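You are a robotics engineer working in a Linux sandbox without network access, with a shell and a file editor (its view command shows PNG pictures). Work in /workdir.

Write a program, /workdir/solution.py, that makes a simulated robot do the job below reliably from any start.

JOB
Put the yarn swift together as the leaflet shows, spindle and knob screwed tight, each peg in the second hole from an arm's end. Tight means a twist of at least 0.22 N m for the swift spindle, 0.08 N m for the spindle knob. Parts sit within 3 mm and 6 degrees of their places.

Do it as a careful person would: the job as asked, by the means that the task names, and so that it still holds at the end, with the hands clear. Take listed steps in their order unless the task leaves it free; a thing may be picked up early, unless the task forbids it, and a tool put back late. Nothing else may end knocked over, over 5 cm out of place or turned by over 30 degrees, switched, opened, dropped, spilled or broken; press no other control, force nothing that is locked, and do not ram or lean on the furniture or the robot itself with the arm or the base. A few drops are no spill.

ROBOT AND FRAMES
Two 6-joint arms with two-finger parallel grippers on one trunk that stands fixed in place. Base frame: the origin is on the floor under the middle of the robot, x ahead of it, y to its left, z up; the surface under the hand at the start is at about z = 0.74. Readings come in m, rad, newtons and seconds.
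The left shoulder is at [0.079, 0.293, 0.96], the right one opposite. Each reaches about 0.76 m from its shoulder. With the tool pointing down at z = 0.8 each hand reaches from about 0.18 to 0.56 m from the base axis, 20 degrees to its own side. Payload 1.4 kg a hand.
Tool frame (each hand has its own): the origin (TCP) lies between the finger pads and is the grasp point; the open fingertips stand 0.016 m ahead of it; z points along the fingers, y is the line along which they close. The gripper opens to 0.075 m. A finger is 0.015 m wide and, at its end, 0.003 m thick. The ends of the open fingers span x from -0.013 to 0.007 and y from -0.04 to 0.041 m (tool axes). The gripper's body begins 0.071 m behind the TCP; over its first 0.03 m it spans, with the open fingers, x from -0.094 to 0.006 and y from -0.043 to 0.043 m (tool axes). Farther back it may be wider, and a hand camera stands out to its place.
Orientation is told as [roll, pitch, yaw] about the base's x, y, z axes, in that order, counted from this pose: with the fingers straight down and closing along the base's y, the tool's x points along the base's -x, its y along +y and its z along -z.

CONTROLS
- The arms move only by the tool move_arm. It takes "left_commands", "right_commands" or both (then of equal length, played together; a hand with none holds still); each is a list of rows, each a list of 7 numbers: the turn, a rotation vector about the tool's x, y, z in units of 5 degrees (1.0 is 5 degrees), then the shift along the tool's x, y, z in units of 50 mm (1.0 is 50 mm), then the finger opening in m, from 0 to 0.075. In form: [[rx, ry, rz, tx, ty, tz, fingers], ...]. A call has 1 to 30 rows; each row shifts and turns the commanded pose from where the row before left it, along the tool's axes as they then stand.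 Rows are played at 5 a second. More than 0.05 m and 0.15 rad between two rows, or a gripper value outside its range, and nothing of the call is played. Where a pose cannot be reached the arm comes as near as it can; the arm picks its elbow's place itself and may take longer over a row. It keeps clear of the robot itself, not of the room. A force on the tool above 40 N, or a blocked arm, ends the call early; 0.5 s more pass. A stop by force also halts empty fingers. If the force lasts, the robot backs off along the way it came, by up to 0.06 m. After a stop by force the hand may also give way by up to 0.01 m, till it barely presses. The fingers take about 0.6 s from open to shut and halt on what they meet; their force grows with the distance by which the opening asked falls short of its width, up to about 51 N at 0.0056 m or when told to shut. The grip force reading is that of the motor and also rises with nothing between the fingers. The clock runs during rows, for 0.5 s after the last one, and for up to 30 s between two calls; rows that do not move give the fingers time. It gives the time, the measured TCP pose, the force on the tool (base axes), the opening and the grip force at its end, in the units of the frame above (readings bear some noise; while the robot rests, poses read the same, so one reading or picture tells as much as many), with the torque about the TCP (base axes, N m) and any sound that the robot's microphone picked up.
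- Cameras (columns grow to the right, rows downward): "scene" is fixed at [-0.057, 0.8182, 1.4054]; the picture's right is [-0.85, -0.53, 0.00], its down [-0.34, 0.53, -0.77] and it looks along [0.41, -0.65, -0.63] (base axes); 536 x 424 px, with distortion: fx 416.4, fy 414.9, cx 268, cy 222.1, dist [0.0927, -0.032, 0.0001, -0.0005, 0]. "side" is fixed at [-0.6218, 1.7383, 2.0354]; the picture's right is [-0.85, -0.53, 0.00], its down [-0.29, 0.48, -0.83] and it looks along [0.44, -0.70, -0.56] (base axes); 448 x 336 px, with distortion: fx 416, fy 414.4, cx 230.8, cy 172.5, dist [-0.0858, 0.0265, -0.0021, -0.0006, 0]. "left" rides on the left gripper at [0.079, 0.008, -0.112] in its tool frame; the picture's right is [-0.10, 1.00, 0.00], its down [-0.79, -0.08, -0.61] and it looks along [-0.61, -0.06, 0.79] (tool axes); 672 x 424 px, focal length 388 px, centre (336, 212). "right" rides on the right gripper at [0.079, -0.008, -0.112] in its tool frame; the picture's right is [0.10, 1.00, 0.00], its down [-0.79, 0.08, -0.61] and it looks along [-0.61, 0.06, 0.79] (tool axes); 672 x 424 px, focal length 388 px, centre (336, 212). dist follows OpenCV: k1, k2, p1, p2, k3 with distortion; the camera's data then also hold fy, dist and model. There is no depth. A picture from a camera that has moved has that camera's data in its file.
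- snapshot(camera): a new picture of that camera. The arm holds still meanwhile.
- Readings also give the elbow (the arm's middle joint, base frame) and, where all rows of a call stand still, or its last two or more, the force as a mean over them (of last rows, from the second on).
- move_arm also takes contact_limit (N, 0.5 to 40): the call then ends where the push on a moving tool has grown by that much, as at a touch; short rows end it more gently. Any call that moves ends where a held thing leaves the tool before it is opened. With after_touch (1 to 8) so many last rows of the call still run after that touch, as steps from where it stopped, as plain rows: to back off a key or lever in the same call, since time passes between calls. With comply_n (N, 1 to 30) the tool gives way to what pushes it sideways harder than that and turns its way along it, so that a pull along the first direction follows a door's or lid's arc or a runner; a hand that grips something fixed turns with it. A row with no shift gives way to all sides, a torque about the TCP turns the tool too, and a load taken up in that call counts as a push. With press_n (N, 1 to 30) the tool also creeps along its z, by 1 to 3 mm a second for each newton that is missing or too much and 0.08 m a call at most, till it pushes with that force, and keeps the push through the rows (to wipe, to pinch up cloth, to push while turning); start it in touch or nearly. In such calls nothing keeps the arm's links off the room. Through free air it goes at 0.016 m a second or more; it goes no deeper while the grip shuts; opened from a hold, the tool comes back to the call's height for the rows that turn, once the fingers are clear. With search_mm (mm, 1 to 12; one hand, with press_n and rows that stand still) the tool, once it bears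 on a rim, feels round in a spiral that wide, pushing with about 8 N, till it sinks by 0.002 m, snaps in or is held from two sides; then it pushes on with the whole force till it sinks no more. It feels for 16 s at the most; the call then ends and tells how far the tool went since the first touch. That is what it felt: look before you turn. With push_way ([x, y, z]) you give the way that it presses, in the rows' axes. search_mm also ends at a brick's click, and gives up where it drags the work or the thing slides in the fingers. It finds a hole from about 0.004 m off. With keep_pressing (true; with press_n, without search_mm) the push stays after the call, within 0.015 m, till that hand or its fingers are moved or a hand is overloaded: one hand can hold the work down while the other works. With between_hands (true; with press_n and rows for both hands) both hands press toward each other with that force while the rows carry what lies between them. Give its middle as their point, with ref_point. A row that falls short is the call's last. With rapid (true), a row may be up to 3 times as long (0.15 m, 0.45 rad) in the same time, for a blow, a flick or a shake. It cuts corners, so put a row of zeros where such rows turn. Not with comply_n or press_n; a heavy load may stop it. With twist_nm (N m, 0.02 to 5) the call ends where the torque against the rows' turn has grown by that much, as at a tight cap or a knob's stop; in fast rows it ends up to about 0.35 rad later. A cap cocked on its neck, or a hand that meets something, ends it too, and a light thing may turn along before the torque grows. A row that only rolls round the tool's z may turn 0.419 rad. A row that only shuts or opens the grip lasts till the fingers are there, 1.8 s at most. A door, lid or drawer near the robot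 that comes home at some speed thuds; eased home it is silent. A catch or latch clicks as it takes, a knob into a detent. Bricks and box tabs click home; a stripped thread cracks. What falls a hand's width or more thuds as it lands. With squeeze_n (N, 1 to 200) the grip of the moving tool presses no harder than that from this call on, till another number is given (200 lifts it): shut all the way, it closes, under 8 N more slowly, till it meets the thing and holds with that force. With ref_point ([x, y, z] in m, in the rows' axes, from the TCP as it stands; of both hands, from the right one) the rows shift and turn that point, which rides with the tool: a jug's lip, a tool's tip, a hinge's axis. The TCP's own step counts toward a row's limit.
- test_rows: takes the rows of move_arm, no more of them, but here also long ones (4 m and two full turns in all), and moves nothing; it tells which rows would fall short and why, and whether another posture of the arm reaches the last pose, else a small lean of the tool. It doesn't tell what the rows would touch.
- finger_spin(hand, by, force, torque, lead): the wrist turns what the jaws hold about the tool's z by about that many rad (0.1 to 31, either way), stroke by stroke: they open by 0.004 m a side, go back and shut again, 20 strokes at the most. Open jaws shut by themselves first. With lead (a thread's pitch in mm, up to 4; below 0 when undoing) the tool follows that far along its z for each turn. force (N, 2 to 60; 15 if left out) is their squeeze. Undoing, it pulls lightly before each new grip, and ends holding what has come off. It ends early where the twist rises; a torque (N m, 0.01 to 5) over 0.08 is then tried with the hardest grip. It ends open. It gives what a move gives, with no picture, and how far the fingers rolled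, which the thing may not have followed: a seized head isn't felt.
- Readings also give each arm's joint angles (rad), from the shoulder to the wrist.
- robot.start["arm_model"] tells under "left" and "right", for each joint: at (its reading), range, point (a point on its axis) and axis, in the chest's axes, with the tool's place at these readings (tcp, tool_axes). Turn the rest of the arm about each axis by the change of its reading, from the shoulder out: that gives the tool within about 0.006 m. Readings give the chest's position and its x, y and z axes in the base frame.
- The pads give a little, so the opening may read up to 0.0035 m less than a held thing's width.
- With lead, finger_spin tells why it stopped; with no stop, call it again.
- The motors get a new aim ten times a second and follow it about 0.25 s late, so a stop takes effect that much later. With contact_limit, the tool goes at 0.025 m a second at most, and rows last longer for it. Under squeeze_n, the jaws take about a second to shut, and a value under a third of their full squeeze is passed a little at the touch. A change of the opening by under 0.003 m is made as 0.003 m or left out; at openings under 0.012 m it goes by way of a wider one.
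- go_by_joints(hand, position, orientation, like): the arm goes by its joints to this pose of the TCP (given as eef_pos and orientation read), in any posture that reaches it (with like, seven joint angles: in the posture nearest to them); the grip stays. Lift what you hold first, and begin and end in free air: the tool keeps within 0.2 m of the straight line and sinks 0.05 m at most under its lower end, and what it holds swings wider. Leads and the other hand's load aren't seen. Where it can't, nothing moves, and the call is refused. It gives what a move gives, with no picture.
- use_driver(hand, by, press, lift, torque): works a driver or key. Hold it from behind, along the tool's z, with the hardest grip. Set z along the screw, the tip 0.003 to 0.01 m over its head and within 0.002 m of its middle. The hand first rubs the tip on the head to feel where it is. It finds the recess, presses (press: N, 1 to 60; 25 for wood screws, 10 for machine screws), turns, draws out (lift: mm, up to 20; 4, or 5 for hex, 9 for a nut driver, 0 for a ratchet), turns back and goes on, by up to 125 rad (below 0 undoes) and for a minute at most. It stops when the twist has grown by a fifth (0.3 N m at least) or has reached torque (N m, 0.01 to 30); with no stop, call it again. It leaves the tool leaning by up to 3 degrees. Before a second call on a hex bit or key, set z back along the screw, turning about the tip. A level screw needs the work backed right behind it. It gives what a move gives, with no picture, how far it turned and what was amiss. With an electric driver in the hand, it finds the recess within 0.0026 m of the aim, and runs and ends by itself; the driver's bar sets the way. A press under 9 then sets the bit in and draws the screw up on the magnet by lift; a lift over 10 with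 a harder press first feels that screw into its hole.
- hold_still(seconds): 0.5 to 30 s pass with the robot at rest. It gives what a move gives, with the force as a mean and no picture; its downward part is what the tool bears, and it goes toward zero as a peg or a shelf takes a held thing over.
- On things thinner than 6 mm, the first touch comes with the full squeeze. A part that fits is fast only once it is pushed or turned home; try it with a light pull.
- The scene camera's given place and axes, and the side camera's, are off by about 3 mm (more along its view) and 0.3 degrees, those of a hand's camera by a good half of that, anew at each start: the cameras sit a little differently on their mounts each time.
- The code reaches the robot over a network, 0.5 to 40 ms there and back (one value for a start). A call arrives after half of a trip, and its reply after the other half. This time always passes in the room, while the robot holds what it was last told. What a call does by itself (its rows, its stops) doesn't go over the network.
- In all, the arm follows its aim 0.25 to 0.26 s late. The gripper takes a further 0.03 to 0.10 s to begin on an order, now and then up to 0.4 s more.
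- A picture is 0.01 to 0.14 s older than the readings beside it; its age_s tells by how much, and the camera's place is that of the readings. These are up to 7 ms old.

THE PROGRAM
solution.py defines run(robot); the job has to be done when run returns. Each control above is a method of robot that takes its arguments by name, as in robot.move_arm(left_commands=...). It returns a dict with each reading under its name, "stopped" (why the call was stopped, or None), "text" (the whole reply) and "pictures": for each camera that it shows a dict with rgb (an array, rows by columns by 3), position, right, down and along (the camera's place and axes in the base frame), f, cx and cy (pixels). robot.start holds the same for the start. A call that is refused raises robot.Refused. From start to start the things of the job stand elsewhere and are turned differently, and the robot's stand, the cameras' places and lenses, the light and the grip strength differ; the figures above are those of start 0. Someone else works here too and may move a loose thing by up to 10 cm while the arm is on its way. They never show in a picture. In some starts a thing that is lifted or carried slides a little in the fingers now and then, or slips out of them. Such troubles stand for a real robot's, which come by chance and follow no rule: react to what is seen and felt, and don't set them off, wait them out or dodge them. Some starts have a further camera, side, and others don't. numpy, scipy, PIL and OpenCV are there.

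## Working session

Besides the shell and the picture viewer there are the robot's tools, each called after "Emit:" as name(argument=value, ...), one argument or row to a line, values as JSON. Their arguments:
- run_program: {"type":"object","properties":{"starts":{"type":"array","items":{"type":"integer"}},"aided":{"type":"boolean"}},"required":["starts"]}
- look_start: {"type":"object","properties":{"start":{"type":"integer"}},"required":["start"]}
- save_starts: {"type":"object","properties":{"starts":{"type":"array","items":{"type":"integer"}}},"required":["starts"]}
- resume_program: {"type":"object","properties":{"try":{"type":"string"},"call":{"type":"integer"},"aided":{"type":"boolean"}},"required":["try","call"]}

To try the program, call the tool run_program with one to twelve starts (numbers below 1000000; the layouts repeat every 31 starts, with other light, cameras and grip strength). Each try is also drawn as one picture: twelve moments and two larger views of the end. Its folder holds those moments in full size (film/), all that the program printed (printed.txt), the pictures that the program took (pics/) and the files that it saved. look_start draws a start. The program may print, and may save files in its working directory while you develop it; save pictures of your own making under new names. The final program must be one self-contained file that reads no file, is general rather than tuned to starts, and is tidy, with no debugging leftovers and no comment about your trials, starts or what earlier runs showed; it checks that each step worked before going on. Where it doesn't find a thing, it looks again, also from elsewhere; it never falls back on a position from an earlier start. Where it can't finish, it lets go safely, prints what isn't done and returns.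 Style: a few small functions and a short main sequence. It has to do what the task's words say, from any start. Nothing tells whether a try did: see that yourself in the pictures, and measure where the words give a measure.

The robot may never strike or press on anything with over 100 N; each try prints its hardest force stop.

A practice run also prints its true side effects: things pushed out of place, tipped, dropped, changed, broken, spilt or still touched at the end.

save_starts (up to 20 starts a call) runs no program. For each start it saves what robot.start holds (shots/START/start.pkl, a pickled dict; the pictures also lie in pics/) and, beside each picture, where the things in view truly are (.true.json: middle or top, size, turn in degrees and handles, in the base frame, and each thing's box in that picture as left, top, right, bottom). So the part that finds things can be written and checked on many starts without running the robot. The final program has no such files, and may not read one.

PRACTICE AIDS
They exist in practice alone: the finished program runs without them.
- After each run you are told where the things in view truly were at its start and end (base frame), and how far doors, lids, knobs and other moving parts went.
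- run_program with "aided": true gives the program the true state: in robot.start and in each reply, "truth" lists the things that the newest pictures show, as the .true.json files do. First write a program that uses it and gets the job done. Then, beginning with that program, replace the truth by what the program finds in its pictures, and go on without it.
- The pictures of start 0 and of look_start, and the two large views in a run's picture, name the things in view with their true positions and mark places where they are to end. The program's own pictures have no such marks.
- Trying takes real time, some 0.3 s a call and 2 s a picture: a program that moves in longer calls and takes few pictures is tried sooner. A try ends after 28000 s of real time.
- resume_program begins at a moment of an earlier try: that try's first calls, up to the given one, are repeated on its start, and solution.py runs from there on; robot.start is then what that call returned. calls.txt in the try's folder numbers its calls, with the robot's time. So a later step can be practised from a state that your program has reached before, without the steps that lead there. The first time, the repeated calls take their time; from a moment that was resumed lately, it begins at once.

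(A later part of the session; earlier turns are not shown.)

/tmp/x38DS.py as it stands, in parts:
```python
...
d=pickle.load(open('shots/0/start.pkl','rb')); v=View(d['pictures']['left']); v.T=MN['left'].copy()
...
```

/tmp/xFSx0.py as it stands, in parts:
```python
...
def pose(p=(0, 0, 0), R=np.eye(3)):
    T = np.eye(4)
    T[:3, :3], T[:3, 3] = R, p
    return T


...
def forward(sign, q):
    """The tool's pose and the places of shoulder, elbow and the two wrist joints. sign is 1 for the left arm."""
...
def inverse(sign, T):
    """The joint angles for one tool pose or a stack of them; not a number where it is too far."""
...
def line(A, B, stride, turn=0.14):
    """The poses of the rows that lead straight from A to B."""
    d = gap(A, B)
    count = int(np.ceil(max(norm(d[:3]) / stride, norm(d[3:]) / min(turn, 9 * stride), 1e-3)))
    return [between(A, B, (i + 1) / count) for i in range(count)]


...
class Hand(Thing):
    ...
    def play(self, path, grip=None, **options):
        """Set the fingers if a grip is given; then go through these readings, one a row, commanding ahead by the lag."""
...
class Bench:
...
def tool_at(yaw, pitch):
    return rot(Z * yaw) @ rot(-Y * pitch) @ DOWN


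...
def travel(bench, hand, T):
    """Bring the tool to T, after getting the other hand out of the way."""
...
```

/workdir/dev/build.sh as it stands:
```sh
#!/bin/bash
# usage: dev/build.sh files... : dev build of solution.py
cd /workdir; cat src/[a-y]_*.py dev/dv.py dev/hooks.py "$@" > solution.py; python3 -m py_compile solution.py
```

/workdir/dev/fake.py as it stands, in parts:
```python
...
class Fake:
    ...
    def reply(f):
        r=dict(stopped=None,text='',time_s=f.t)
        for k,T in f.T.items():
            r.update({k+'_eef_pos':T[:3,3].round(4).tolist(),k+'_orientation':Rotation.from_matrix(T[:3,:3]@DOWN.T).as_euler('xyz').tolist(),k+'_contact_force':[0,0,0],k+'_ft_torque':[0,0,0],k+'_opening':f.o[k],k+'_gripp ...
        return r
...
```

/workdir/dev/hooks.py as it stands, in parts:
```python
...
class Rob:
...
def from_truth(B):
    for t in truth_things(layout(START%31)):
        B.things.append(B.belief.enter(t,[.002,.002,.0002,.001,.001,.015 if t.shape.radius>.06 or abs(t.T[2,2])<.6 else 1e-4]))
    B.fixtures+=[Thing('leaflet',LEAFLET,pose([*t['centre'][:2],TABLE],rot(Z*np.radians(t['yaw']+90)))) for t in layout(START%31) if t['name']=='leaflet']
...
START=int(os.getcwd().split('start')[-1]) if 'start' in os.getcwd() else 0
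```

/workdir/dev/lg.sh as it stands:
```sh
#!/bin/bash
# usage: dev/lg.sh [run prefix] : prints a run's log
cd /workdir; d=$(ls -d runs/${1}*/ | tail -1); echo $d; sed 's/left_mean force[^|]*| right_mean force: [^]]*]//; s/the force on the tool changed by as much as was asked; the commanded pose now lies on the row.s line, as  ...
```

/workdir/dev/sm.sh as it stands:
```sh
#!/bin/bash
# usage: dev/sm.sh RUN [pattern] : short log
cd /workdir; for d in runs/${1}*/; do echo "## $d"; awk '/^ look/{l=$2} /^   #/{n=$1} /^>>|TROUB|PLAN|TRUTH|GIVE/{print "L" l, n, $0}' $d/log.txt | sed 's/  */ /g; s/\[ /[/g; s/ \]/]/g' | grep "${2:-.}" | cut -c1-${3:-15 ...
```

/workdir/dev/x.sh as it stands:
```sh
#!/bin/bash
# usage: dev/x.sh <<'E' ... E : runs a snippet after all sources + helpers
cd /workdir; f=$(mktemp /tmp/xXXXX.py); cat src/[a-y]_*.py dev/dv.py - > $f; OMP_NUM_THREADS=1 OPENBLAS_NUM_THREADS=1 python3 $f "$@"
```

```bash
cd /workdir; dev/sm.sh 013 "ring\| arm\|upper foot" | sed 's/>> //; s/true \[.*est-true/e/' | grep -v "PLAN upper foot"
```

```text
## runs/013_start12/
L13 #36 upper foot lap1 off [-8.1 -3.1 9.3] tilt [-2.4 9.8] yaw -0.4 e [-0.5 0.3 -0.7]
L14 #38 upper foot lap2 off [0.3 -1. -0.4] tilt [-0.4 0.9] yaw -0.1 e [-0.1 -0.3 -0.3]
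L15 #41 upper foot left off [0.6 -0.4 -0.3] tilt [-0.4 0.7] yaw -0.3 e [0.1 0.5 -0.2]
## runs/013_start13/
L12 #34 upper foot lap1 off [-9.9 -3.5 9.2] tilt [-2.1 10.4] yaw -0.4 e [-0.6 0.2 0.1]
L13 #36 upper foot lap2 off [0.1 -1. -0.8] tilt [-0.4 0.7] yaw -0.1 e [-0.3 -0.9 -0.7]
L14 #39 upper foot left off [0.1 -0.4 -0.3] tilt [-0.3 0.7] yaw -0.2 e [-0.3 -0.2 -0.2]
L49 #166 PLAN ring 1.5 left [4.97 0.6 0. 0.03 0.]
L54 #183 ring hover 0 off [-0.1 0.4 3.8] tilt [0.1 -0.1] e [-0.6 -1.1 -0.3]
L55 #184 ring pressed off [2.9 0.5 0.2] tilt [-0.1 -0.4] e [0.1 -1.6 0.1]
L56 #191 ring hover 9 off [0.3 -0.5 1.6] tilt [3.9 8.6] e [0.5 -2.1 1.5]
L57 #192 ring pressed off [-0.5 -0.9 -7.1] tilt [0.7 -0.2] e [-0. -0.8 0.8]
L58 #194 ring home off [-0.4 -1. 0.6] tilt [0.4 -0.6] e [0. -1.7 1.1]
L59 #197 ring left off [-0.5 -1.3 0.5] tilt [0.4 -0.4] e [-0.1 -2.1 0.9]
L59 #197 PLAN lower arm 1.4 left [3.14 0.15 0.03 0.03 0.]
L62 #208 TROUBLE la the left arm was stopped: stopped in row 4 (left hand): the held thing left the tool; the commanded pose is now the measured one
L63 #210 TRUTH re-put lower arm [-4.2 -1. -127.7] mm [0.9 -0.5 -0.] deg
L64 #210 PLAN lower arm 1.3 left [3.14 0.15 0.03 0.03 0.]
L69 #228 lower arm hover 0 off [0.2 -0.1 2.5] tilt [0.3 0.1] yaw -0.2 e [0.3 -0.7 0.1]
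L70 #229 lower arm pressed off [0.5 -0.1 -4.6] tilt [0.3 0.1] yaw -0.1 e [0.8 -0.8 -0.1]
L71 #231 lower arm home off [0.8 -0.7 17.] tilt [2.5 -0.] yaw -0.3 e [-0. 0.3 -1.9]
L72 #234 lower arm left off [0.7 3.9 17.] tilt [4. 0.2] yaw -1.0 e [1. 3.4 15.2]
L72 #234 PLAN upper arm 1.3 left [0. 0.3 0.04 0.03 0.]
L77 #251 upper arm hover 0 off [0.3 0.1 3.9] tilt [0. -0.2] yaw 0.1 e [2.2 0.3 -0.5]
L78 #252 upper arm pressed off [4.2 0.1 -3.2] tilt [-0. -0.6] yaw 0.1 e [2.3 1.1 -0.6]
L79 #254 upper arm home off [4. 0.3 6.4] tilt [0.1 -0.9] yaw -0.2 e [2.6 1.2 0.4]
L80 #257 TRUTH re-put upper arm [-6.7 -6.2 -6.9] mm [-3.7 0.3 -0.7] deg
L81 #257 upper arm left off [-2.2 -5.8 1.2] tilt [-3.8 -0.5] yaw -0.8 e [0.1 0.5 -0.1]
## runs/013_start17/
L12 #33 upper foot lap1 off [7.7 -2.8 9.8] tilt [-5.7 -8.7] yaw -0.2 e [0.9 0.3 -1.4]
L13 #35 upper foot lap2 off [-0.3 1.3 2.4] tilt [-0.5 -0.8] yaw 0.1 e [0.5 1. -0.9]
L14 #38 upper foot left off [-1.4 -0.1 3.9] tilt [-1.6 -0.9] yaw -0.0 e [-0.5 -0.3 3.7]
## runs/013_start18/
L15 #37 upper foot lap1 off [-7.6 -0.8 8.3] tilt [0. 9.7] yaw 0.1 e [-0.3 -0.1 -1.]
L16 #39 upper foot lap2 off [-0.1 -0.2 -0.4] tilt [-0. 0.7] yaw 0.2 e [-0.7 -0.7 -0.8]
L17 #42 upper foot left off [0.2 0.2 0.2] tilt [0. 0.4] yaw 0.1 e [-0.4 0.4 -0.2]
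L53 #171 PLAN ring 1.6 right [1.57 0.6 0. 0.03 0.]
L58 #189 ring hover 0 off [0.8 0.6 3.] tilt [0.1 -0.1] e [-0.3 -1.6 0.4]
L59 #190 ring pressed off [1.3 4.5 0.5] tilt [0.6 -0.7] e [-1.2 -0.3 -0.2]
L60 #195 ring hover 9 off [1.5 -1.3 3.6] tilt [6.2 6.6] e [0.5 -0.3 -0.1]
L61 #196 ring pressed off [2. -0. 1.1] tilt [1.4 0.4] e [-0.9 -0.5 0.5]
L62 #203 ring hover 0 off [0.2 1. 3.3] tilt [0.1 -0.1] e [-0.8 -0.2 -0.4]
L63 #204 ring pressed off [1.7 3.6 0.3] tilt [0.6 -0.5] e [-0.5 0.1 -0.4]
L64 #211 ring hover 9 off [2.7 -0.9 5.5] tilt [6.4 6.5] e [1.5 -1. -0.2]
L65 #212 ring pressed off [1.2 1.6 0.5] tilt [1.2 0.1] e [-0.5 0.2 -0.1]
L67 #221 ring hover 0 off [0.8 -1.9 1.9] tilt [-0.3 0.] e [-0.3 -1. 1.3]
L68 #222 ring pressed off [1.9 2. 0.4] tilt [0.2 -0.5] e [-1.2 -0.3 -0.2]
L69 #227 ring hover 9 off [0.9 -1.2 3.3] tilt [6.3 6.4] e [-0. -0.2 0.7]
L70 #228 ring pressed off [2. -0.3 0.7] tilt [1.4 -0.] e [-0.9 0.1 0.]
L71 #235 ring hover 0 off [0.9 -0.1 3.6] tilt [-0.1 -0.1] e [0.1 -0.5 -0.]
L72 #236 ring pressed off [0.3 0.5 0.3] tilt [-0.1 -0.1] e [-0.5 -0.8 0.7]
L73 #243 ring hover 9 off [0.4 -1.3 4.] tilt [6.3 6.5] e [-0.8 -0.2 -0.6]
L74 #244 ring pressed off [0.7 0.4 0.4] tilt [1.1 0.1] e [-1.2 -0.2 -0.2]
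L75 #248 ring left off [-0.2 -2.9 41.] tilt [0.3 0.4] e [-1. 2.6 7.1]
L75 #248 TROUBLE ring not in
L75 #248 PLAN ring 1.4 left [4.45 0.45 0. 0.03 0.]
L76 #252 TROUBLE ring the ring is not where it was
L76 #252 PLAN ring 1.2 left [4.71 0.45 0. 0.03 0.]
L77 #254 TROUBLE ring the ring is not where it was
L77 #254 GIVE UP ring
## runs/013_start22/
L12 #33 upper foot lap1 off [-9.2 -1.1 13.9] tilt [0.9 9.7] yaw 0.4 e [-0.2 -0.3 -1.2]
L13 #35 upper foot lap2 off [-9.1 -0.9 11.2] tilt [0.6 2.7] yaw 1.3 e [0.1 -0.5 -0.8]
L16 #42 upper foot lap1 off [-7.6 -1.4 10.3] tilt [0.7 10.] yaw -0.3 e [-0.6 -0.8 -0.6]
L17 #44 upper foot lap2 off [0.4 -0.3 0.6] tilt [0.2 0.5] yaw -0.0 e [-0.6 -0.4 0.5]
L18 #47 upper foot left off [0.6 0.1 0.5] tilt [0.2 0.1] yaw -0.3 e [-0.1 0.1 0.4]
L40 #127 PLAN ring 2.4 left [4.71 0.3 0. 0.03 0.]
L42 #132 TRUTH re-put ring [16.5 -72.7 -0.1] mm [0. 0. 1.] deg
L46 #146 ring hover 0 off [-0.5 -0.4 1.4] tilt [-0. -0.1] e [-0.4 0. 0.5]
L47 #147 ring pressed off [0. 0.4 -6.4] tilt [0.1 -0.2] e [-0.9 0.8 0.7]
L48 #149 ring home off [0.5 0. 26.4] tilt [0.3 -0.4] e [-0.6 0.5 0.2]
L49 #152 ring left off [-3.3 -0.3 20.7] tilt [0.4 0.5] e [-4.3 0.3 21.6]
L49 #152 PLAN lower arm 1.3 left [3.14 0.15 0.03 0.03 0.]
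L54 #166 TRUTH re-put lower arm [-41.4 -2.2 -87.3] mm [0.1 -0.3 0.2] deg
L55 #166 PLAN lower arm 1.5 left [3.14 0.15 0.04 0.03 0.]
L56 #169 TROUBLE la the lower arm is not where it was
L56 #169 PLAN lower arm 1.5 left [3.14 0.15 0.04 0.03 0.]
L57 #171 TROUBLE la the lower arm is not where it was
## runs/013_start3/
L12 #33 upper foot lap1 off [-8.1 3.2 9.4] tilt [5.5 8.6] yaw -0.8 e [-0.1 -0.6 -0.7]
L13 #35 upper foot lap2 off [0.1 -0.4 -0.] tilt [0.3 0.7] yaw 0.1 e [-0.1 -1. -0.3]
L14 #38 upper foot left off [0.7 0.2 1.5] tilt [0.4 -0.1] yaw -0.2 e [0.6 -0.2 1.2]
L43 #160 PLAN ring 1.7 right [0.79 0.75 0. 0.03 0.]
L48 #173 ring hover 0 off [-0.5 0.3 2.7] tilt [-0.3 0.1] e [1.5 -3.8 1.5]
L49 #175 ring pressed off [2.1 3.9 0.5] tilt [0.4 -0.5] e [0.8 -3.4 1.2]
L50 #182 ring hover 9 off [1. -0.1 1.7] tilt [-2.8 8.9] e [1.5 -4. 1.4]
L51 #183 ring pressed off [1. 1.6 0.8] tilt [1.4 0.9] e [0.9 -2.4 0.5]
L52 #190 ring hover 0 off [0.7 1.3 4.5] tilt [0.4 -0.3] e [1.4 -3.4 1.2]
L53 #191 ring pressed off [0.6 2. 1.1] tilt [0.7 -0.7] e [1.1 -2.7 0.9]
L54 #198 ring hover 9 off [2.4 -0.3 4.1] tilt [-2.8 8.7] e [0.9 -3.9 1.7]
L55 #199 ring pressed off [2.4 -0.2 0.9] tilt [1.5 0.4] e [-0. -2.7 1.6]
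L57 #208 ring hover 0 off [-1.2 -1. 0.5] tilt [-0.1 0.3] e [-0.6 -2.3 0.3]
L58 #209 ring pressed off [-1.2 -0.5 -0.7] tilt [-0.1 0.2] e [-0.7 -2. 1.]
L59 #216 ring hover 9 off [2.7 -1.2 4.3] tilt [6.4 6.5] e [-0.2 -2.5 -0.1]
L60 #217 ring pressed off [2.9 2.3 0.3] tilt [1.3 -0.1] e [-0.5 -1.6 -0.1]
L61 #224 ring hover 0 off [1. 0.7 4.9] tilt [0.2 -0.3] e [-0.4 -2.1 0.5]
L62 #225 ring pressed off [0.6 1.7 0.1] tilt [0.7 -0.7] e [-0.2 -2.5 0.7]
L63 #232 ring hover 9 off [0.9 -1.2 -0.] tilt [6. 7.] e [-1.7 -1.9 -0.5]
L64 #233 ring pressed off [5.5 3.2 0.] tilt [1.3 -0.5] e [-1.2 -1.9 -0.4]
L65 #237 ring left off [3.9 1.1 37.3] tilt [0.7 -0.1] e [-219.5 -1. 84.5]
L65 #237 TROUBLE ring not in
L65 #237 PLAN ring 1.3 right [0.79 0.6 0. 0.03 0.]
L66 #239 TROUBLE ring the ring is not where it was
L66 #239 PLAN ring 1.2 right [0.79 0.6 0. 0.03 0.]
L67 #241 TROUBLE ring the ring is not where it was
L67 #241 GIVE UP ring
## runs/013_start7/
L12 #32 upper foot lap1 off [-9.2 -0.7 8.9] tilt [0.3 9.7] yaw -0.1 e [-1.2 -0.1 -0.2]
L13 #34 upper foot lap2 off [-0.2 -0.4 0.] tilt [0. 0.9] yaw 0.0 e [-1.3 -0.9 -0.2]
L14 #37 upper foot left off [0.4 0.1 0.5] tilt [0.2 0.4] yaw -0.1 e [-0.8 0.1 0.3]
L46 #169 PLAN ring 1.0 left [0. 0.45 0. 0.03 0.]
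L47 #171 TROUBLE ring the ring is not where it was
L47 #171 PLAN ring 0.9 left [0. 0.45 0. 0.03 0.]
L48 #173 TROUBLE ring the ring is not where it was
L48 #173 PLAN ring 0.9 left [0. 0.45 0. 0.03 0.]
L49 #175 TROUBLE ring the ring is not where it was
L49 #175 GIVE UP ring
## runs/013_start9/
L12 #35 upper foot lap1 off [-8.4 -0.9 13.8] tilt [0.5 9.7] yaw 0.5 e [-0.3 -1.1 -0.]
L13 #37 upper foot lap2 off [-4.9 -0.3 10.3] tilt [-0. 1.7] yaw 1.1 e [-0.9 -0. -1.5]
L16 #44 upper foot lap1 off [-9.3 -0.7 13.7] tilt [0.3 9.6] yaw 0.8 e [-0.5 -1.1 -0.1]
L17 #46 upper foot lap2 off [-6.8 -0.6 11.1] tilt [0.2 2.] yaw 1.2 e [0. -0.6 -0.7]
L18 #49 upper foot left off [-7.1 0.3 11.4] tilt [0.2 1.5] yaw 0.9 e [-0.3 0.2 0.5]
L24 #64 upper foot lap1 off [-6.8 -0.8 14.] tilt [0.8 9.9] yaw 0.3 e [-0. -1.4 -1.]
L25 #66 upper foot lap2 off [-1.5 -0.7 10.7] tilt [-0.1 1.2] yaw 0.6 e [0.2 -1. -0.3]
L28 #73 upper foot lap1 off [-8.3 -0.6 13.9] tilt [0.5 9.7] yaw 0.6 e [-0.6 -0.7 -1.1]
L29 #75 upper foot lap2 off [-6.9 -0.9 11.] tilt [1. 1.9] yaw 0.9 e [-0.3 -0.7 -1.]
L30 #78 upper foot left off [-5.2 -3.8 12.6] tilt [-0.5 1.8] yaw 0.8 e [1.4 -4.9 1.5]
L36 #94 upper foot lap1 off [-6.8 0. 15.4] tilt [1.2 10.] yaw 0.2 e [1.5 -0.6 0.4]
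L39 #101 upper foot lap1 off [-7.1 0.2 15.3] tilt [1.1 9.9] yaw 0.1 e [0.9 -0.7 0.3]
L40 #104 upper foot left off [-3.9 1.5 17.7] tilt [1.9 9.4] yaw 0.1 e [5.1 0.7 10.7]
```

```bash
cd /workdir; dev/lg.sh 013_start22 210 | sed -n '/SWEEP/,/checkpoint spindle call/p' | grep -v go_by | sed "s/{'rapid': True}//; s/{'rapid': True,'twist_nm'://" | tail -n +8
```

```text
SWEEP left 16
   #74 86.5s l 4r  [0.3955,0.2804,0.8409] F [0.5,0.7,-0.9] M [-0.01,-0.01,-0.04] g 0.0536 0 
 look 29 left Lfoot Ufoot spindle Larm Uarm
   #76 88.0s l 3r  [0.4016,0.2825,0.8048] F [1.7,0.0,0.3] M [0.03,0.04,0.0] g 0.0536 0 
 look 30 left Lfoot(0,1,0|0.1) spindle Ufoot Uarm Larm
   #78 89.2s l 1r  [0.3971,0.2828,0.7935] F [0.4,0.5,0.7] M [0.0,0.0,-0.03] g 0.0536 0 
   #79 91.7s l 13r  0.15} [0.3981,0.2802,0.7914] F [1.6,2.1,0.4] M [0.01,-0.05,-0.03] g 0.0329 59 stopped in row 7 (left hand): the torque grew by the amount asked; the commanded pose 
   stop: the left arm was stopped: stopped in row 7 (left hand): the torque grew by the amount asked; the commanded pose is now the measured one
   #81 93.2s l 1r  [0.3971,0.2813,0.7913] F [0.4,-0.3,0.7] M [-0.03,0.0,0.0] g 0.0329 59 
   #82 94.7s l 4r  [0.3966,0.2805,0.7928] F [2.3,0.2,-0.3] M [0.0,0.0,-0.04] g 0.0478 0 
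 look 31 left Lfoot spindle! Ufoot Uarm Larm spindle!
>> spindle turned 1.1 off [0.1 0.  7.7] tilt [-0.6  0.1]  true [0.398,0.281,0.796] y26 est-true [-0.4  0.2  0.5]
    truth lower foot [0.398,0.281,0.752] y-1 est y-1 est-true [-0.6  0.3 -0.3]
    truth lower arm [0.297,0.532,0.748] y-94 est y-94 est-true [-0.2 -0.4 -0. ]
   #84 99.2s l 13r  0.15} [0.3984,0.2805,0.7928] F [-2.3,1.0,5.4] M [-0.14,-0.39,0.04] g 0.0331 59 
   #85 99.9s l 1r  [0.3979,0.2802,0.7933] F [0.1,0.3,0.4] M [-0.01,-0.24,0.01] g 0.0331 59 
   #86 102.9s l 11r  [0.3983,0.2815,0.7938] F [1.7,0.5,0.0] M [0.01,0.04,-0.01] g 0.0483 0 
   #87 106.6s l 13r  0.15} [0.3985,0.2806,0.7933] F [-2.2,0.2,4.7] M [-0.19,-0.09,0.07] g 0.0336 59 
   #88 107.4s l 1r  [0.3981,0.2797,0.7942] F [-0.4,0.2,-0.3] M [0.0,-0.21,0.03] g 0.0336 60 
   #89 110.3s l 11r  [0.3971,0.281,0.7921] F [1.8,0.5,-0.1] M [-0.01,0.06,0.0] g 0.0476 0 
 look 32 left Lfoot spindle! Ufoot Uarm Larm spindle!
>> spindle turned 8.9 off [0.2 0.  6.2] tilt [-0.6  0.1]  true [0.397,0.281,0.795] y-61 est-true [ 0.4 -0.  -0.1]
    truth lower foot [0.397,0.281,0.752] y-1 est y-1 est-true [ 0.2  0.1 -0.2]
    truth lower arm [0.297,0.532,0.748] y-94 est y-94 est-true [-0.3 -0.4 -0. ]
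   #91 114.4s l 13r  0.15} [0.3975,0.28,0.7918] F [-3.0,0.8,5.0] M [-0.21,-0.69,0.07] g 0.0329 59 
   #92 115.2s l 1r  [0.3976,0.2803,0.7926] F [0.6,0.7,1.1] M [-0.02,-0.33,-0.03] g 0.0329 59 
   #93 118.1s l 11r  [0.3973,0.2799,0.7917] F [-0.8,-0.7,0.7] M [-0.01,0.03,-0.01] g 0.0478 0 
   #94 122.0s l 13r  0.15} [0.3977,0.2802,0.7912] F [-4.4,-0.4,6.9] M [-0.23,-0.58,0.05] g 0.0338 59 
   #95 122.7s l 1r  [0.3974,0.2807,0.792] F [-1.1,-0.4,-0.3] M [0.06,-0.22,-0.02] g 0.0338 59 
   #96 125.7s l 11r  [0.3982,0.2815,0.7914] F [1.7,0.8,-0.9] M [0.0,0.02,-0.05] g 0.0476 0 
 look 33 left Lfoot(-1,-1,0|0.4) spindle! Ufoot Uarm Larm spindle!
>> spindle turned 16.8 off [0.2 0.  4.6] tilt [-0.6  0.1]  true [0.397,0.281,0.793] y-147 est-true [-0.3 -0.7  0.4]
    truth lower foot [0.397,0.281,0.752] y-1 est y-1 est-true [-0.5 -0.6 -0.2]
    truth lower arm [0.297,0.532,0.748] y-94 est y-94 est-true [-0.3 -0.4 -0.1]
   #98 129.4s l 13r  0.15} [0.3952,0.2787,0.7888] F [-0.4,0.4,0.2] M [0.08,0.05,0.0] g 0.0331 58 stopped in row 10 (left hand): the torque grew by the amount asked; the commanded pose 
   stop: the left arm was stopped: stopped in row 10 (left hand): the torque grew by the amount asked; the commanded pose is now the measured one
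   #100 130.8s l 1r  [0.3949,0.279,0.7886] F [-1.3,0.7,0.6] M [0.01,0.08,-0.01] g 0.0331 58 
   #101 133.2s l 8r  [0.3971,0.2811,0.7909] F [1.7,0.5,-0.8] M [0.0,0.05,-0.01] g 0.0481 0 
 look 34 left Lfoot(-1,-0,0|1.7) spindle! Ufoot Uarm Larm spindle!
>> spindle turned 19.3 off [0.2 0.  4.1] tilt [-0.6  0.1]  true [0.396,0.28,0.793] y68 est-true [-0.2 -0.3 -0.1]
    truth lower foot [0.396,0.28,0.752] y0 est y0 est-true [-0.4 -0.2 -0.2]
    truth lower arm [0.297,0.532,0.748] y-94 est y-94 est-true [-0.3 -0.4 -0.1]
   #103 138.1s l 13r  0.15} [0.3964,0.2781,0.7895] F [-0.7,-0.3,5.9] M [-0.21,0.05,0.07] g 0.0334 58 
   #104 138.8s l 1r  [0.3958,0.2784,0.7902] F [1.6,1.3,0.2] M [0.0,-0.1,0.04] g 0.0334 59 
   #105 141.8s l 11r  [0.3956,0.2799,0.7902] F [1.7,0.2,-1.3] M [0.01,0.03,-0.01] g 0.0483 0 
 look 35 left Lfoot spindle Ufoot Uarm Larm
>> spindle turned 23.2 off [ 0.2 -0.   3.7] tilt [-0.7 -0.1]  true [0.396,0.28,0.792] y-155 est-true [-0.3 -0.6  0.5]
    truth lower foot [0.396,0.28,0.752] y0 est y-0 est-true [-0.5 -0.4 -0.2]
    truth lower arm [0.297,0.532,0.748] y-94 est y-94 est-true [-0.3 -0.4 -0.1]
   #107 145.6s l 13r  0.15} [0.3962,0.2791,0.7892] F [-2.6,-0.5,9.6] M [-0.21,-0.32,0.08] g 0.0331 59 
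   #108 146.4s l 1r  [0.3959,0.2785,0.7905] F [1.4,-0.8,-2.5] M [0.06,-0.09,0.01] g 0.0331 59 
   #109 149.3s l 11r  [0.3952,0.2795,0.789] F [-0.8,0.7,0.4] M [-0.01,-0.01,0.0] g 0.0483 0 
   #110 157.5s l 29r  0.15} [0.3963,0.2795,0.7891] F [-0.6,-0.7,4.1] M [-0.13,-0.3,0.08] g 0.0336 59 
   #111 158.2s l 1r  [0.3956,0.2776,0.7897] F [0.6,0.7,0.0] M [-0.02,-0.16,-0.03] g 0.0336 58 
   #112 161.0s l 11r  [0.3949,0.2803,0.7888] F [-0.2,-0.8,-1.3] M [0.0,0.03,-0.05] g 0.0476 0 
 look 36 left Lfoot spindle! Ufoot Uarm Larm spindle!
>> spindle turned 31.0 off [ 0.2 -0.   2.1] tilt [-0.7 -0. ]  true [0.395,0.28,0.79] y119 est-true [ 0.5 -0.9  0.9]
    truth lower foot [0.395,0.28,0.752] y0 est y-0 est-true [ 0.2 -0.7 -0.2]
    truth lower arm [0.297,0.532,0.748] y-94 est y-94 est-true [-0.3 -0.4 -0.1]
   #114 166.3s l 29r  0.15} [0.3945,0.2782,0.7865] F [0.9,0.5,-0.3] M [-0.05,0.22,-0.07] g 0.0329 60 stopped in row 19 (left hand): the torque grew by the amount asked; the commanded p
   stop: the left arm was stopped: stopped in row 19 (left hand): the torque grew by the amount asked; the commanded pose is now the measured one
   #116 167.7s l 1r  [0.394,0.2781,0.7866] F [-3.0,0.1,-0.2] M [-0.06,-0.28,0.0] g 0.0329 59 
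   #117 169.8s l 7r  [0.3941,0.2796,0.7878] F [1.8,0.8,-0.6] M [-0.04,0.03,-0.06] g 0.0478 0 
 look 37 left Lfoot(-1,-1,0|0.6) spindle Ufoot Uarm Larm
>> spindle turned 33.2 off [ 0.2 -0.1  1.8] tilt [-0.7 -0.2]  true [0.394,0.279,0.79] y-5 est-true [ 0.8 -0.6  0.6]
    truth lower foot [0.394,0.279,0.752] y1 est y0 est-true [ 0.5 -0.3 -0.2]
    truth lower arm [0.297,0.532,0.748] y-94 est y-94 est-true [-0.3 -0.4 -0.1]
   #119 174.7s l 17r  0.4} [0.3944,0.2796,0.7854] F [-3.4,1.5,7.9] M [-0.04,-0.14,0.04] g 0.0331 59 
   #120 175.7s l 1r  [0.3946,0.2797,0.7876] F [1.0,1.1,-0.1] M [-0.06,-0.27,0.04] g 0.0331 59 
   #121 177.0s l 3r  [0.3948,0.2796,0.7877] F [0.9,0.4,-0.7] M [-0.03,0.0,-0.01] g 0.0481 0 
 look 38 left Lfoot spindle Ufoot Uarm Larm
>> spindle tightened 0.59 off [ 0.3 -0.   1.7] tilt [-0.7 -0.3]  true [0.395,0.279,0.79] y-37 est-true [-0.1 -0.1  0.5]
    truth lower foot [0.395,0.279,0.752] y0 est y0 est-true [-0.4  0.  -0.1]
    truth lower arm [0.297,0.532,0.748] y-94 est y-94 est-true [-0.3 -0.4 -0.1]
   #123 181.7s l 17r  0.4} [0.3939,0.2791,0.7849] F [-0.5,0.4,8.5] M [0.16,0.4,0.02] g 0.0334 59 
   #124 182.4s l 1r  [0.3937,0.2787,0.7864] F [-0.3,0.0,-0.8] M [-0.06,-0.21,0.03] g 0.0334 59 
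   #125 183.7s l 3r  [0.3954,0.2793,0.787] F [1.6,1.1,-0.6] M [-0.02,0.0,0.02] g 0.0483 0 
 look 39 left Lfoot spindle Ufoot Uarm Larm
>> spindle tightened 0.58 off [0.3 0.  1.6] tilt [-0.6 -0.3]  true [0.394,0.279,0.79] y-69 est-true [ 0.6 -0.2  0.4]
    truth lower foot [0.394,0.279,0.752] y0 est y0 est-true [ 0.3 -0.  -0.1]
    truth lower arm [0.297,0.532,0.748] y-94 est y-94 est-true [-0.3 -0.4 -0.1]
   #127 185.6s l 4r  [0.3954,0.2788,0.8334] F [0.7,0.9,-1.0] M [0.01,-0.02,0.0] g 0.0483 0 
 look 40 left Lfoot Ufoot spindle Uarm Larm
== checkpoint spindle call 128
```

```bash
cd /workdir; cat > exp/e7.py <<'E'
def run(robot):
    B=Bench(Rob(robot)); from_truth(B); rng=np.random.default_rng(START); data=[]
    h=B.hands[START%2]; sg=h.sign
    travel(B,h,pose([.4,.2*sg,.9],tool_at(rng.uniform(-1,1),.45)))
    q0=inverse(sg,h.command); q=q0.copy()
    def go(qs):
        h.lag=np.zeros(6); h.play([forward(sg,x)[0] for x in qs])
        data.append(dict(cmd=inverse(sg,h.command),read=inverse(sg,h.arm.read),n=len(qs),F=h.force,M=h.reply[h.name+'_ft_torque'],q=h.reply[h.name+'_joint angles'],sg=sg,t=h.reply['time_s']))
    for k in range(60):
        size=[.003,.008,.02,.04][k//3%4]
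        step=size*rng.choice([-1,0,1],6,p=[.42,.16,.42])*rng.uniform(.5,1.5,6) if k%3==0 else step if k%3==1 else step*0
        step=np.where(np.abs(q+step-q0)>.12,-step,step)
        n=1 if k<36 else 4 if k%3<2 else 5
        go([q+step*(i+1)/n for i in range(n)]); q=q+step
    pickle.dump(data,open('data.pkl','wb'))
E
dev/build.sh exp/e7.py; for s in 3 7 18; do dev/lg.sh 013_start$s 210 | sed -n '/SWEEP/,/checkpoint spindle call/p' | grep -v "go_by\|stop:\|lower arm\|^ look\|g 0.04" | sed "s/{'rapid': True}//; s/{'rapid': True,'twist_nm'://; s/stopped in row/ROW/; s/(left hand).*//; s/off .*true \[/[/; s/est-true.*//" | tail -n 22 | grep -v " 1r "; done
```

```text
    truth lower foot [0.42,0.078,0.752] y-33 est y-33 
   #136 200.5s l 27r  0.15} [0.4194,0.0893,0.7869] F [-0.8,1.4,0.2] M [0.05,0.05,-0.05] g 0.0337 52 ROW 24 
>> spindle turned 32.8 [ 0.2 -1.4  1.8]
    truth lower foot [0.419,0.077,0.752] y-33 est y-33 
   #141 211.8s l 27r  0.15} [0.4196,0.0882,0.7848] F [-4.5,2.7,5.2] M [-0.53,-0.59,0.07] g 0.0329 51 
>> spindle turned 36.5 [-0.2 -1.   2.1]
    truth lower foot [0.419,0.076,0.752] y-34 est y-34 
   #145 219.6s l 27r  0.15} [0.4185,0.0823,0.787] F [2.0,1.2,0.7] M [-0.22,-0.09,-0.21] g 0.0329 52 ROW 13 
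>> spindle turned 37.9 [ 0.6 -1.4  2. ]
    truth lower foot [0.417,0.076,0.752] y-33 est y-33 
   #150 225.3s l 17r  0.4} [0.4195,0.0825,0.7841] F [-0.8,-0.7,-0.2] M [0.02,0.02,-0.07] g 0.0337 52 ROW 5 
>> spindle tightened 0.04 [-0.2 -1.7  2.1]
    truth lower foot [0.418,0.076,0.752] y-33 est y-33 
   #155 231.0s l 17r  0.4} [0.419,0.0816,0.7842] F [-0.9,0.5,0.6] M [-0.15,-0.33,-0.02] g 0.0333 52 ROW 7 
>> spindle tightened 0.09 [-0.4 -1.8  2.1]
    truth lower foot [0.418,0.076,0.752] y-34 est y-34 
== checkpoint spindle call 161
   #140 206.2s l 12r  0.15} [0.413,0.0435,0.7916] F [-2.2,1.6,3.1] M [-0.09,-0.23,0.04] g 0.0329 58 
>> spindle turned 29.2 [-1.5 -0.1  0.7]
    truth lower foot [0.411,0.058,0.752] y-1 est y-1 
   #144 216.8s l 27r  0.15} [0.4137,0.0445,0.7897] F [-1.8,1.1,7.2] M [-0.13,-0.03,0.03] g 0.0328 59 
   #147 226.7s l 27r  0.15} [0.4126,0.043,0.79] F [1.6,-0.6,3.9] M [0.12,0.44,0.07] g 0.0328 59 
>> spindle turned 36.5 [-1.6 -0.1  1.4]
    truth lower foot [0.411,0.058,0.752] y-1 est y-1 
   #151 237.9s l 27r  0.15} [0.4125,0.044,0.7889] F [0.6,-0.3,3.6] M [-0.19,0.02,0.39] g 0.0328 59 
   #154 243.1s l 27r  0.15} [0.4071,0.0453,0.7874] F [0.6,-0.9,1.7] M [0.03,-0.02,-0.15] g 0.0330 59 ROW 4 
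>> spindle turned 40.1 off [-0.2 -0.5  1.3] tilt [-0.4  0.2]  
   #159 249.3s l 17r  0.4} [0.4073,0.0465,0.7873] F [-1.1,-0.1,1.3] M [-0.19,-0.42,0.0] g 0.0329 59 ROW 4 
>> spindle tightened 0.01 off [-0.2 -0.5  1.3] tilt [-0.4  0.2]  
   #164 255.7s l 17r  0.4} [0.4068,0.0462,0.788] F [-0.4,0.7,0.2] M [-0.11,-0.32,-0.03] g 0.0329 58 ROW 5 
>> spindle tightened 0.01 off [-0.2 -0.5  1.3] tilt [-0.4  0.2]  
== checkpoint spindle call 170
>> spindle turned 30.1 [0.3 1.1 0.6]
    truth lower foot [0.385,0.151,0.752] y-2 est y-2 
   #151 210.3s l 29r  0.15} [0.3827,0.1527,0.7837] F [-3.1,0.1,6.1] M [-0.23,-0.49,0.03] g 0.0329 58 
   #154 221.4s l 29r  0.15} [0.3831,0.1532,0.7833] F [1.4,-0.9,4.3] M [-0.09,0.28,0.01] g 0.0336 58 
>> spindle turned 38.0 [-0.2  0.4  1.1]
    truth lower foot [0.385,0.152,0.752] y-3 est y-2 
   #158 227.0s l 29r  0.15} [0.3865,0.1513,0.7875] F [1.5,-0.7,-0.5] M [0.0,-0.07,-0.03] g 0.0329 58 ROW 3 
>> spindle turned 38.0 [-1.5  0.4  1.1]
    truth lower foot [0.386,0.152,0.752] y-2 est y-3 
   #163 234.6s l 17r  0.4} [0.386,0.1502,0.786] F [-0.3,1.1,6.8] M [0.23,0.4,0.05] g 0.0329 58 
>> spindle tightened 0.59 [-0.8  0.6  1. ]
    truth lower foot [0.386,0.152,0.752] y-2 est y-3 
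   #167 241.6s l 17r  0.4} [0.3865,0.1508,0.7858] F [0.3,0.8,7.5] M [0.24,0.56,0.04] g 0.0329 58 
>> spindle tightened 0.59 [-0.1  0.7  0.9]
    truth lower foot [0.385,0.152,0.752] y-2 est y-3 
== checkpoint spindle call 172
```

Emit:
run_program(
  starts=[3,4,7,18],
)

```text
start 3: the program ran to its end; ended at 70 s after 62 calls; force stops 0; side effects: none; picture: runs/014_start3/film.png
truly, at the start (base frame, m): lower swift foot middle [0.455, 0.13, 0.752], turned 0.0 degrees; upper swift foot middle [0.491, 0.3, 0.752], turned -151.0 degrees; bearing ring middle [0.473, -0.021, 0.745], turned 69.0 degrees; swift arm middle [0.289, 0.375, 0.748], turned -85.0 degrees; swift arm middle [0.265, -0.064, 0.748], turned -91.0 degrees; yarn peg middle [0.439, -0.213, 0.805], turned -101.0 degrees; yarn peg middle [0.494, -0.224, 0.805], turned -101.0 degrees; yarn peg middle [0.428, -0.267, 0.805], turned -101.0 degrees; yarn peg middle [0.483, -0.278, 0.805], turned -101.0 degrees; swift spindle middle [0.611, 0.053, 0.757], turned 131.0 degrees; spindle knob middle [0.571, -0.054, 0.751], turned -144.0 degrees; peg block middle [0.469, -0.203, 0.755], turned -101.0 degrees
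truly, at the end (base frame, m): lower swift foot middle [0.455, 0.13, 0.752], turned 0.0 degrees; upper swift foot middle [0.491, 0.3, 0.752], turned -151.0 degrees; bearing ring middle [0.473, -0.021, 0.745], turned 69.0 degrees; swift arm middle [0.289, 0.375, 0.748], turned -85.0 degrees; swift arm middle [0.265, -0.064, 0.748], turned -91.0 degrees; yarn peg middle [0.439, -0.213, 0.805], turned -101.0 degrees; yarn peg middle [0.494, -0.224, 0.805], turned -101.0 degrees; yarn peg middle [0.428, -0.267, 0.805], turned -101.0 degrees; yarn peg middle [0.483, -0.278, 0.805], turned -101.0 degrees; swift spindle middle [0.611, 0.053, 0.757], turned 131.0 degrees; spindle knob middle [0.571, -0.054, 0.751], turned -144.0 degrees; peg block middle [0.469, -0.203, 0.755], turned -101.0 degrees

start 4: the program ran to its end; ended at 69 s after 62 calls; force stops 0; side effects: none; picture: runs/014_start4/film.png
truly, at the start (base frame, m): lower swift foot middle [0.528, 0.171, 0.752], turned 28.0 degrees; upper swift foot middle [0.522, 0.358, 0.752], turned -4.0 degrees; bearing ring middle [0.658, -0.151, 0.745], turned -104.0 degrees; swift arm middle [0.284, 0.308, 0.748], turned -85.0 degrees; swift arm middle [0.32, -0.138, 0.748], turned -82.0 degrees; yarn peg middle [0.463, -0.199, 0.805], turned -87.0 degrees; yarn peg middle [0.519, -0.196, 0.805], turned -87.0 degrees; yarn peg middle [0.466, -0.254, 0.805], turned -87.0 degrees; yarn peg middle [0.522, -0.251, 0.805], turned -87.0 degrees; swift spindle middle [0.55, -0.071, 0.757], turned 166.0 degrees; spindle knob middle [0.499, 0.009, 0.751], turned 29.0 degrees; red t-shirt middle [0.445, -0.72, 0.742], its own corners (two of the hem, then the upper outer ends) [[0.227, -0.587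, 0.742], [0.254, -0.887, 0.743], [0.566, -0.94, 0.743], [0.525, -0.481, 0.743]], the middle of its top edge [0.624, -0.704, 0.742], 100% lying open; peg block middle [0.491, -0.182, 0.755], turned -87.0 degrees
truly, at the end (base frame, m): lower swift foot middle [0.528, 0.171, 0.752], turned 28.0 degrees; upper swift foot middle [0.522, 0.358, 0.752], turned -4.0 degrees; bearing ring middle [0.658, -0.151, 0.745], turned -104.0 degrees; swift arm middle [0.284, 0.308, 0.748], turned -85.0 degrees; swift arm middle [0.32, -0.138, 0.748], turned -82.0 degrees; yarn peg middle [0.463, -0.199, 0.805], turned -87.0 degrees; yarn peg middle [0.519, -0.196, 0.805], turned -87.0 degrees; yarn peg middle [0.466, -0.254, 0.805], turned -87.0 degrees; yarn peg middle [0.522, -0.251, 0.805], turned -87.0 degrees; swift spindle middle [0.55, -0.071, 0.757], turned 166.0 degrees; spindle knob middle [0.499, 0.009, 0.751], turned 29.0 degrees; red t-shirt middle [0.445, -0.72, 0.742], its own corners (two of the hem, then the upper outer ends) [[0.227, -0.587, 0.742], [0.254, -0.887, 0.743], [0.566, -0.94, 0.743], [0.525, -0.481, 0.743]], the middle of its top edge [0.624, -0.704, 0.742], 100% lying open; peg block middle [0.491, -0.182, 0.755], turned -87.0 degrees; leaflet middle [0.784, 0.13, 0.873], turned -90.0 degrees

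start 7: the program ran to its end; ended at 69 s after 62 calls; force stops 0; side effects: none; picture: runs/014_start7/film.png
truly, at the start (base frame, m): lower swift foot middle [0.386, 0.078, 0.752], turned -5.0 degrees; upper swift foot middle [0.471, 0.327, 0.752], turned 145.0 degrees; bearing ring middle [0.353, -0.047, 0.745], turned -10.0 degrees; swift arm middle [0.239, 0.34, 0.748], turned -82.0 degrees; swift arm middle [0.251, -0.18, 0.748], turned -98.0 degrees; yarn peg middle [0.443, -0.252, 0.805], turned -65.0 degrees; yarn peg middle [0.494, -0.228, 0.805], turned -65.0 degrees; yarn peg middle [0.467, -0.302, 0.805], turned -65.0 degrees; yarn peg middle [0.517, -0.278, 0.805], turned -65.0 degrees; swift spindle middle [0.498, -0.083, 0.757], turned -15.0 degrees; spindle knob middle [0.565, -0.011, 0.751], turned -7.0 degrees; red t-shirt middle [0.395, -0.77, 0.742], its own corners (two of the hem, then the upper outer ends) [[0.177, -0.637, 0.742], [0.204, -0.937, 0.743], [0.516, -0.99, 0.743], [0.475, -0.531, 0.743]], the middle of its top edge [0.574, -0.754, 0.742], 100% lying open; peg block middle [0.462, -0.227, 0.755], turned -65.0 degrees; leaflet middle [0.718, 0.019, 0.873], turned -88.0 degrees
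truly, at the end (base frame, m): lower swift foot middle [0.386, 0.078, 0.752], turned -5.0 degrees; upper swift foot middle [0.471, 0.327, 0.752], turned 145.0 degrees; bearing ring middle [0.353, -0.047, 0.745], turned -10.0 degrees; swift arm middle [0.239, 0.34, 0.748], turned -82.0 degrees; swift arm middle [0.251, -0.18, 0.748], turned -98.0 degrees; yarn peg middle [0.443, -0.252, 0.805], turned -65.0 degrees; yarn peg middle [0.494, -0.228, 0.805], turned -65.0 degrees; yarn peg middle [0.467, -0.302, 0.805], turned -65.0 degrees; yarn peg middle [0.517, -0.278, 0.805], turned -65.0 degrees; swift spindle middle [0.498, -0.083, 0.757], turned -15.0 degrees; spindle knob middle [0.565, -0.011, 0.751], turned -7.0 degrees; peg block middle [0.462, -0.227, 0.755], turned -65.0 degrees; leaflet middle [0.718, 0.019, 0.873], turned -88.0 degrees

start 18: the program ran to its end; ended at 68 s after 62 calls; force stops 0; side effects: none; picture: runs/014_start18/film.png
truly, at the start (base frame, m): lower swift foot middle [0.357, 0.18, 0.752], turned -2.0 degrees; upper swift foot middle [0.417, 0.399, 0.752], turned -57.0 degrees; bearing ring middle [0.495, -0.162, 0.745], turned 56.0 degrees; swift arm middle [0.234, 0.445, 0.748], turned -102.0 degrees; swift arm middle [0.272, -0.103, 0.748], turned -81.0 degrees; yarn peg middle [0.364, -0.151, 0.805], turned -92.0 degrees; yarn peg middle [0.42, -0.153, 0.805], turned -92.0 degrees; yarn peg middle [0.362, -0.206, 0.805], turned -92.0 degrees; yarn peg middle [0.418, -0.208, 0.805], turned -92.0 degrees; swift spindle middle [0.485, -0.032, 0.757], turned 153.0 degrees; spindle knob middle [0.474, 0.078, 0.751], turned -2.0 degrees; peg block middle [0.393, -0.137, 0.755], turned -92.0 degrees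; leaflet middle [0.719, 0.106, 0.873], turned -86.0 degrees
truly, at the end (base frame, m): lower swift foot middle [0.357, 0.18, 0.752], turned -2.0 degrees; upper swift foot middle [0.417, 0.399, 0.752], turned -57.0 degrees; bearing ring middle [0.495, -0.162, 0.745], turned 56.0 degrees; swift arm middle [0.234, 0.445, 0.748], turned -102.0 degrees; swift arm middle [0.272, -0.103, 0.748], turned -81.0 degrees; yarn peg middle [0.364, -0.151, 0.805], turned -92.0 degrees; yarn peg middle [0.42, -0.153, 0.805], turned -92.0 degrees; yarn peg middle [0.362, -0.206, 0.805], turned -92.0 degrees; yarn peg middle [0.418, -0.208, 0.805], turned -92.0 degrees; swift spindle middle [0.485, -0.032, 0.757], turned 153.0 degrees; spindle knob middle [0.474, 0.078, 0.751], turned -2.0 degrees; red t-shirt middle [0.395, -0.67, 0.742], its own corners (two of the hem, then the upper outer ends) [[0.177, -0.537, 0.742], [0.204, -0.837, 0.743], [0.516, -0.89, 0.743], [0.475, -0.431, 0.743]], the middle of its top edge [0.574, -0.654, 0.742], 100% lying open; peg block middle [0.393, -0.137, 0.755], turned -92.0 degrees; leaflet middle [0.719, 0.106, 0.873], turned -86.0 degrees
```

```bash
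cd /workdir; cat > /tmp/t.py <<'E'
from PIL import Image, ImageDraw
im=Image.new('RGB',(1800,1000),'white'); d=ImageDraw.Draw(im)
for r,s in enumerate((3,4,7,18)):
    D=pickle.load(open('runs/014_start%d/data.pkl'%s,'rb'))
    c=np.array([x['cmd'] for x in D]); q=np.array([x['read'] for x in D]); n=np.array([x['n'] for x in D])
    for j in range(6):
        ox,oy=150+300*j,125+250*r
        d.line([ox-140,oy,ox+140,oy],fill='gray'); d.line([ox,oy-115,ox,oy+115],fill='gray')
        for k in (-.01,.01): d.line([ox-5,oy-k*7000,ox+5,oy-k*7000],fill='gray'); d.line([ox+k*2000,oy-5,ox+k*2000,oy+5],fill='gray')
        for i in range(1,len(D)):
            x=c[i,j]-q[i-1,j]; y=c[i,j]-q[i,j]
            col='blue' if i%3==2 else 'red' if n[i]==1 else 'green'
            u,v=ox+x*2000,oy-y*7000; d.ellipse([u-2,v-2,u+2,v+2],fill=col)
im.save('m.png')
E
dev/x.sh < /tmp/t.py
```

```text
(no output)
```

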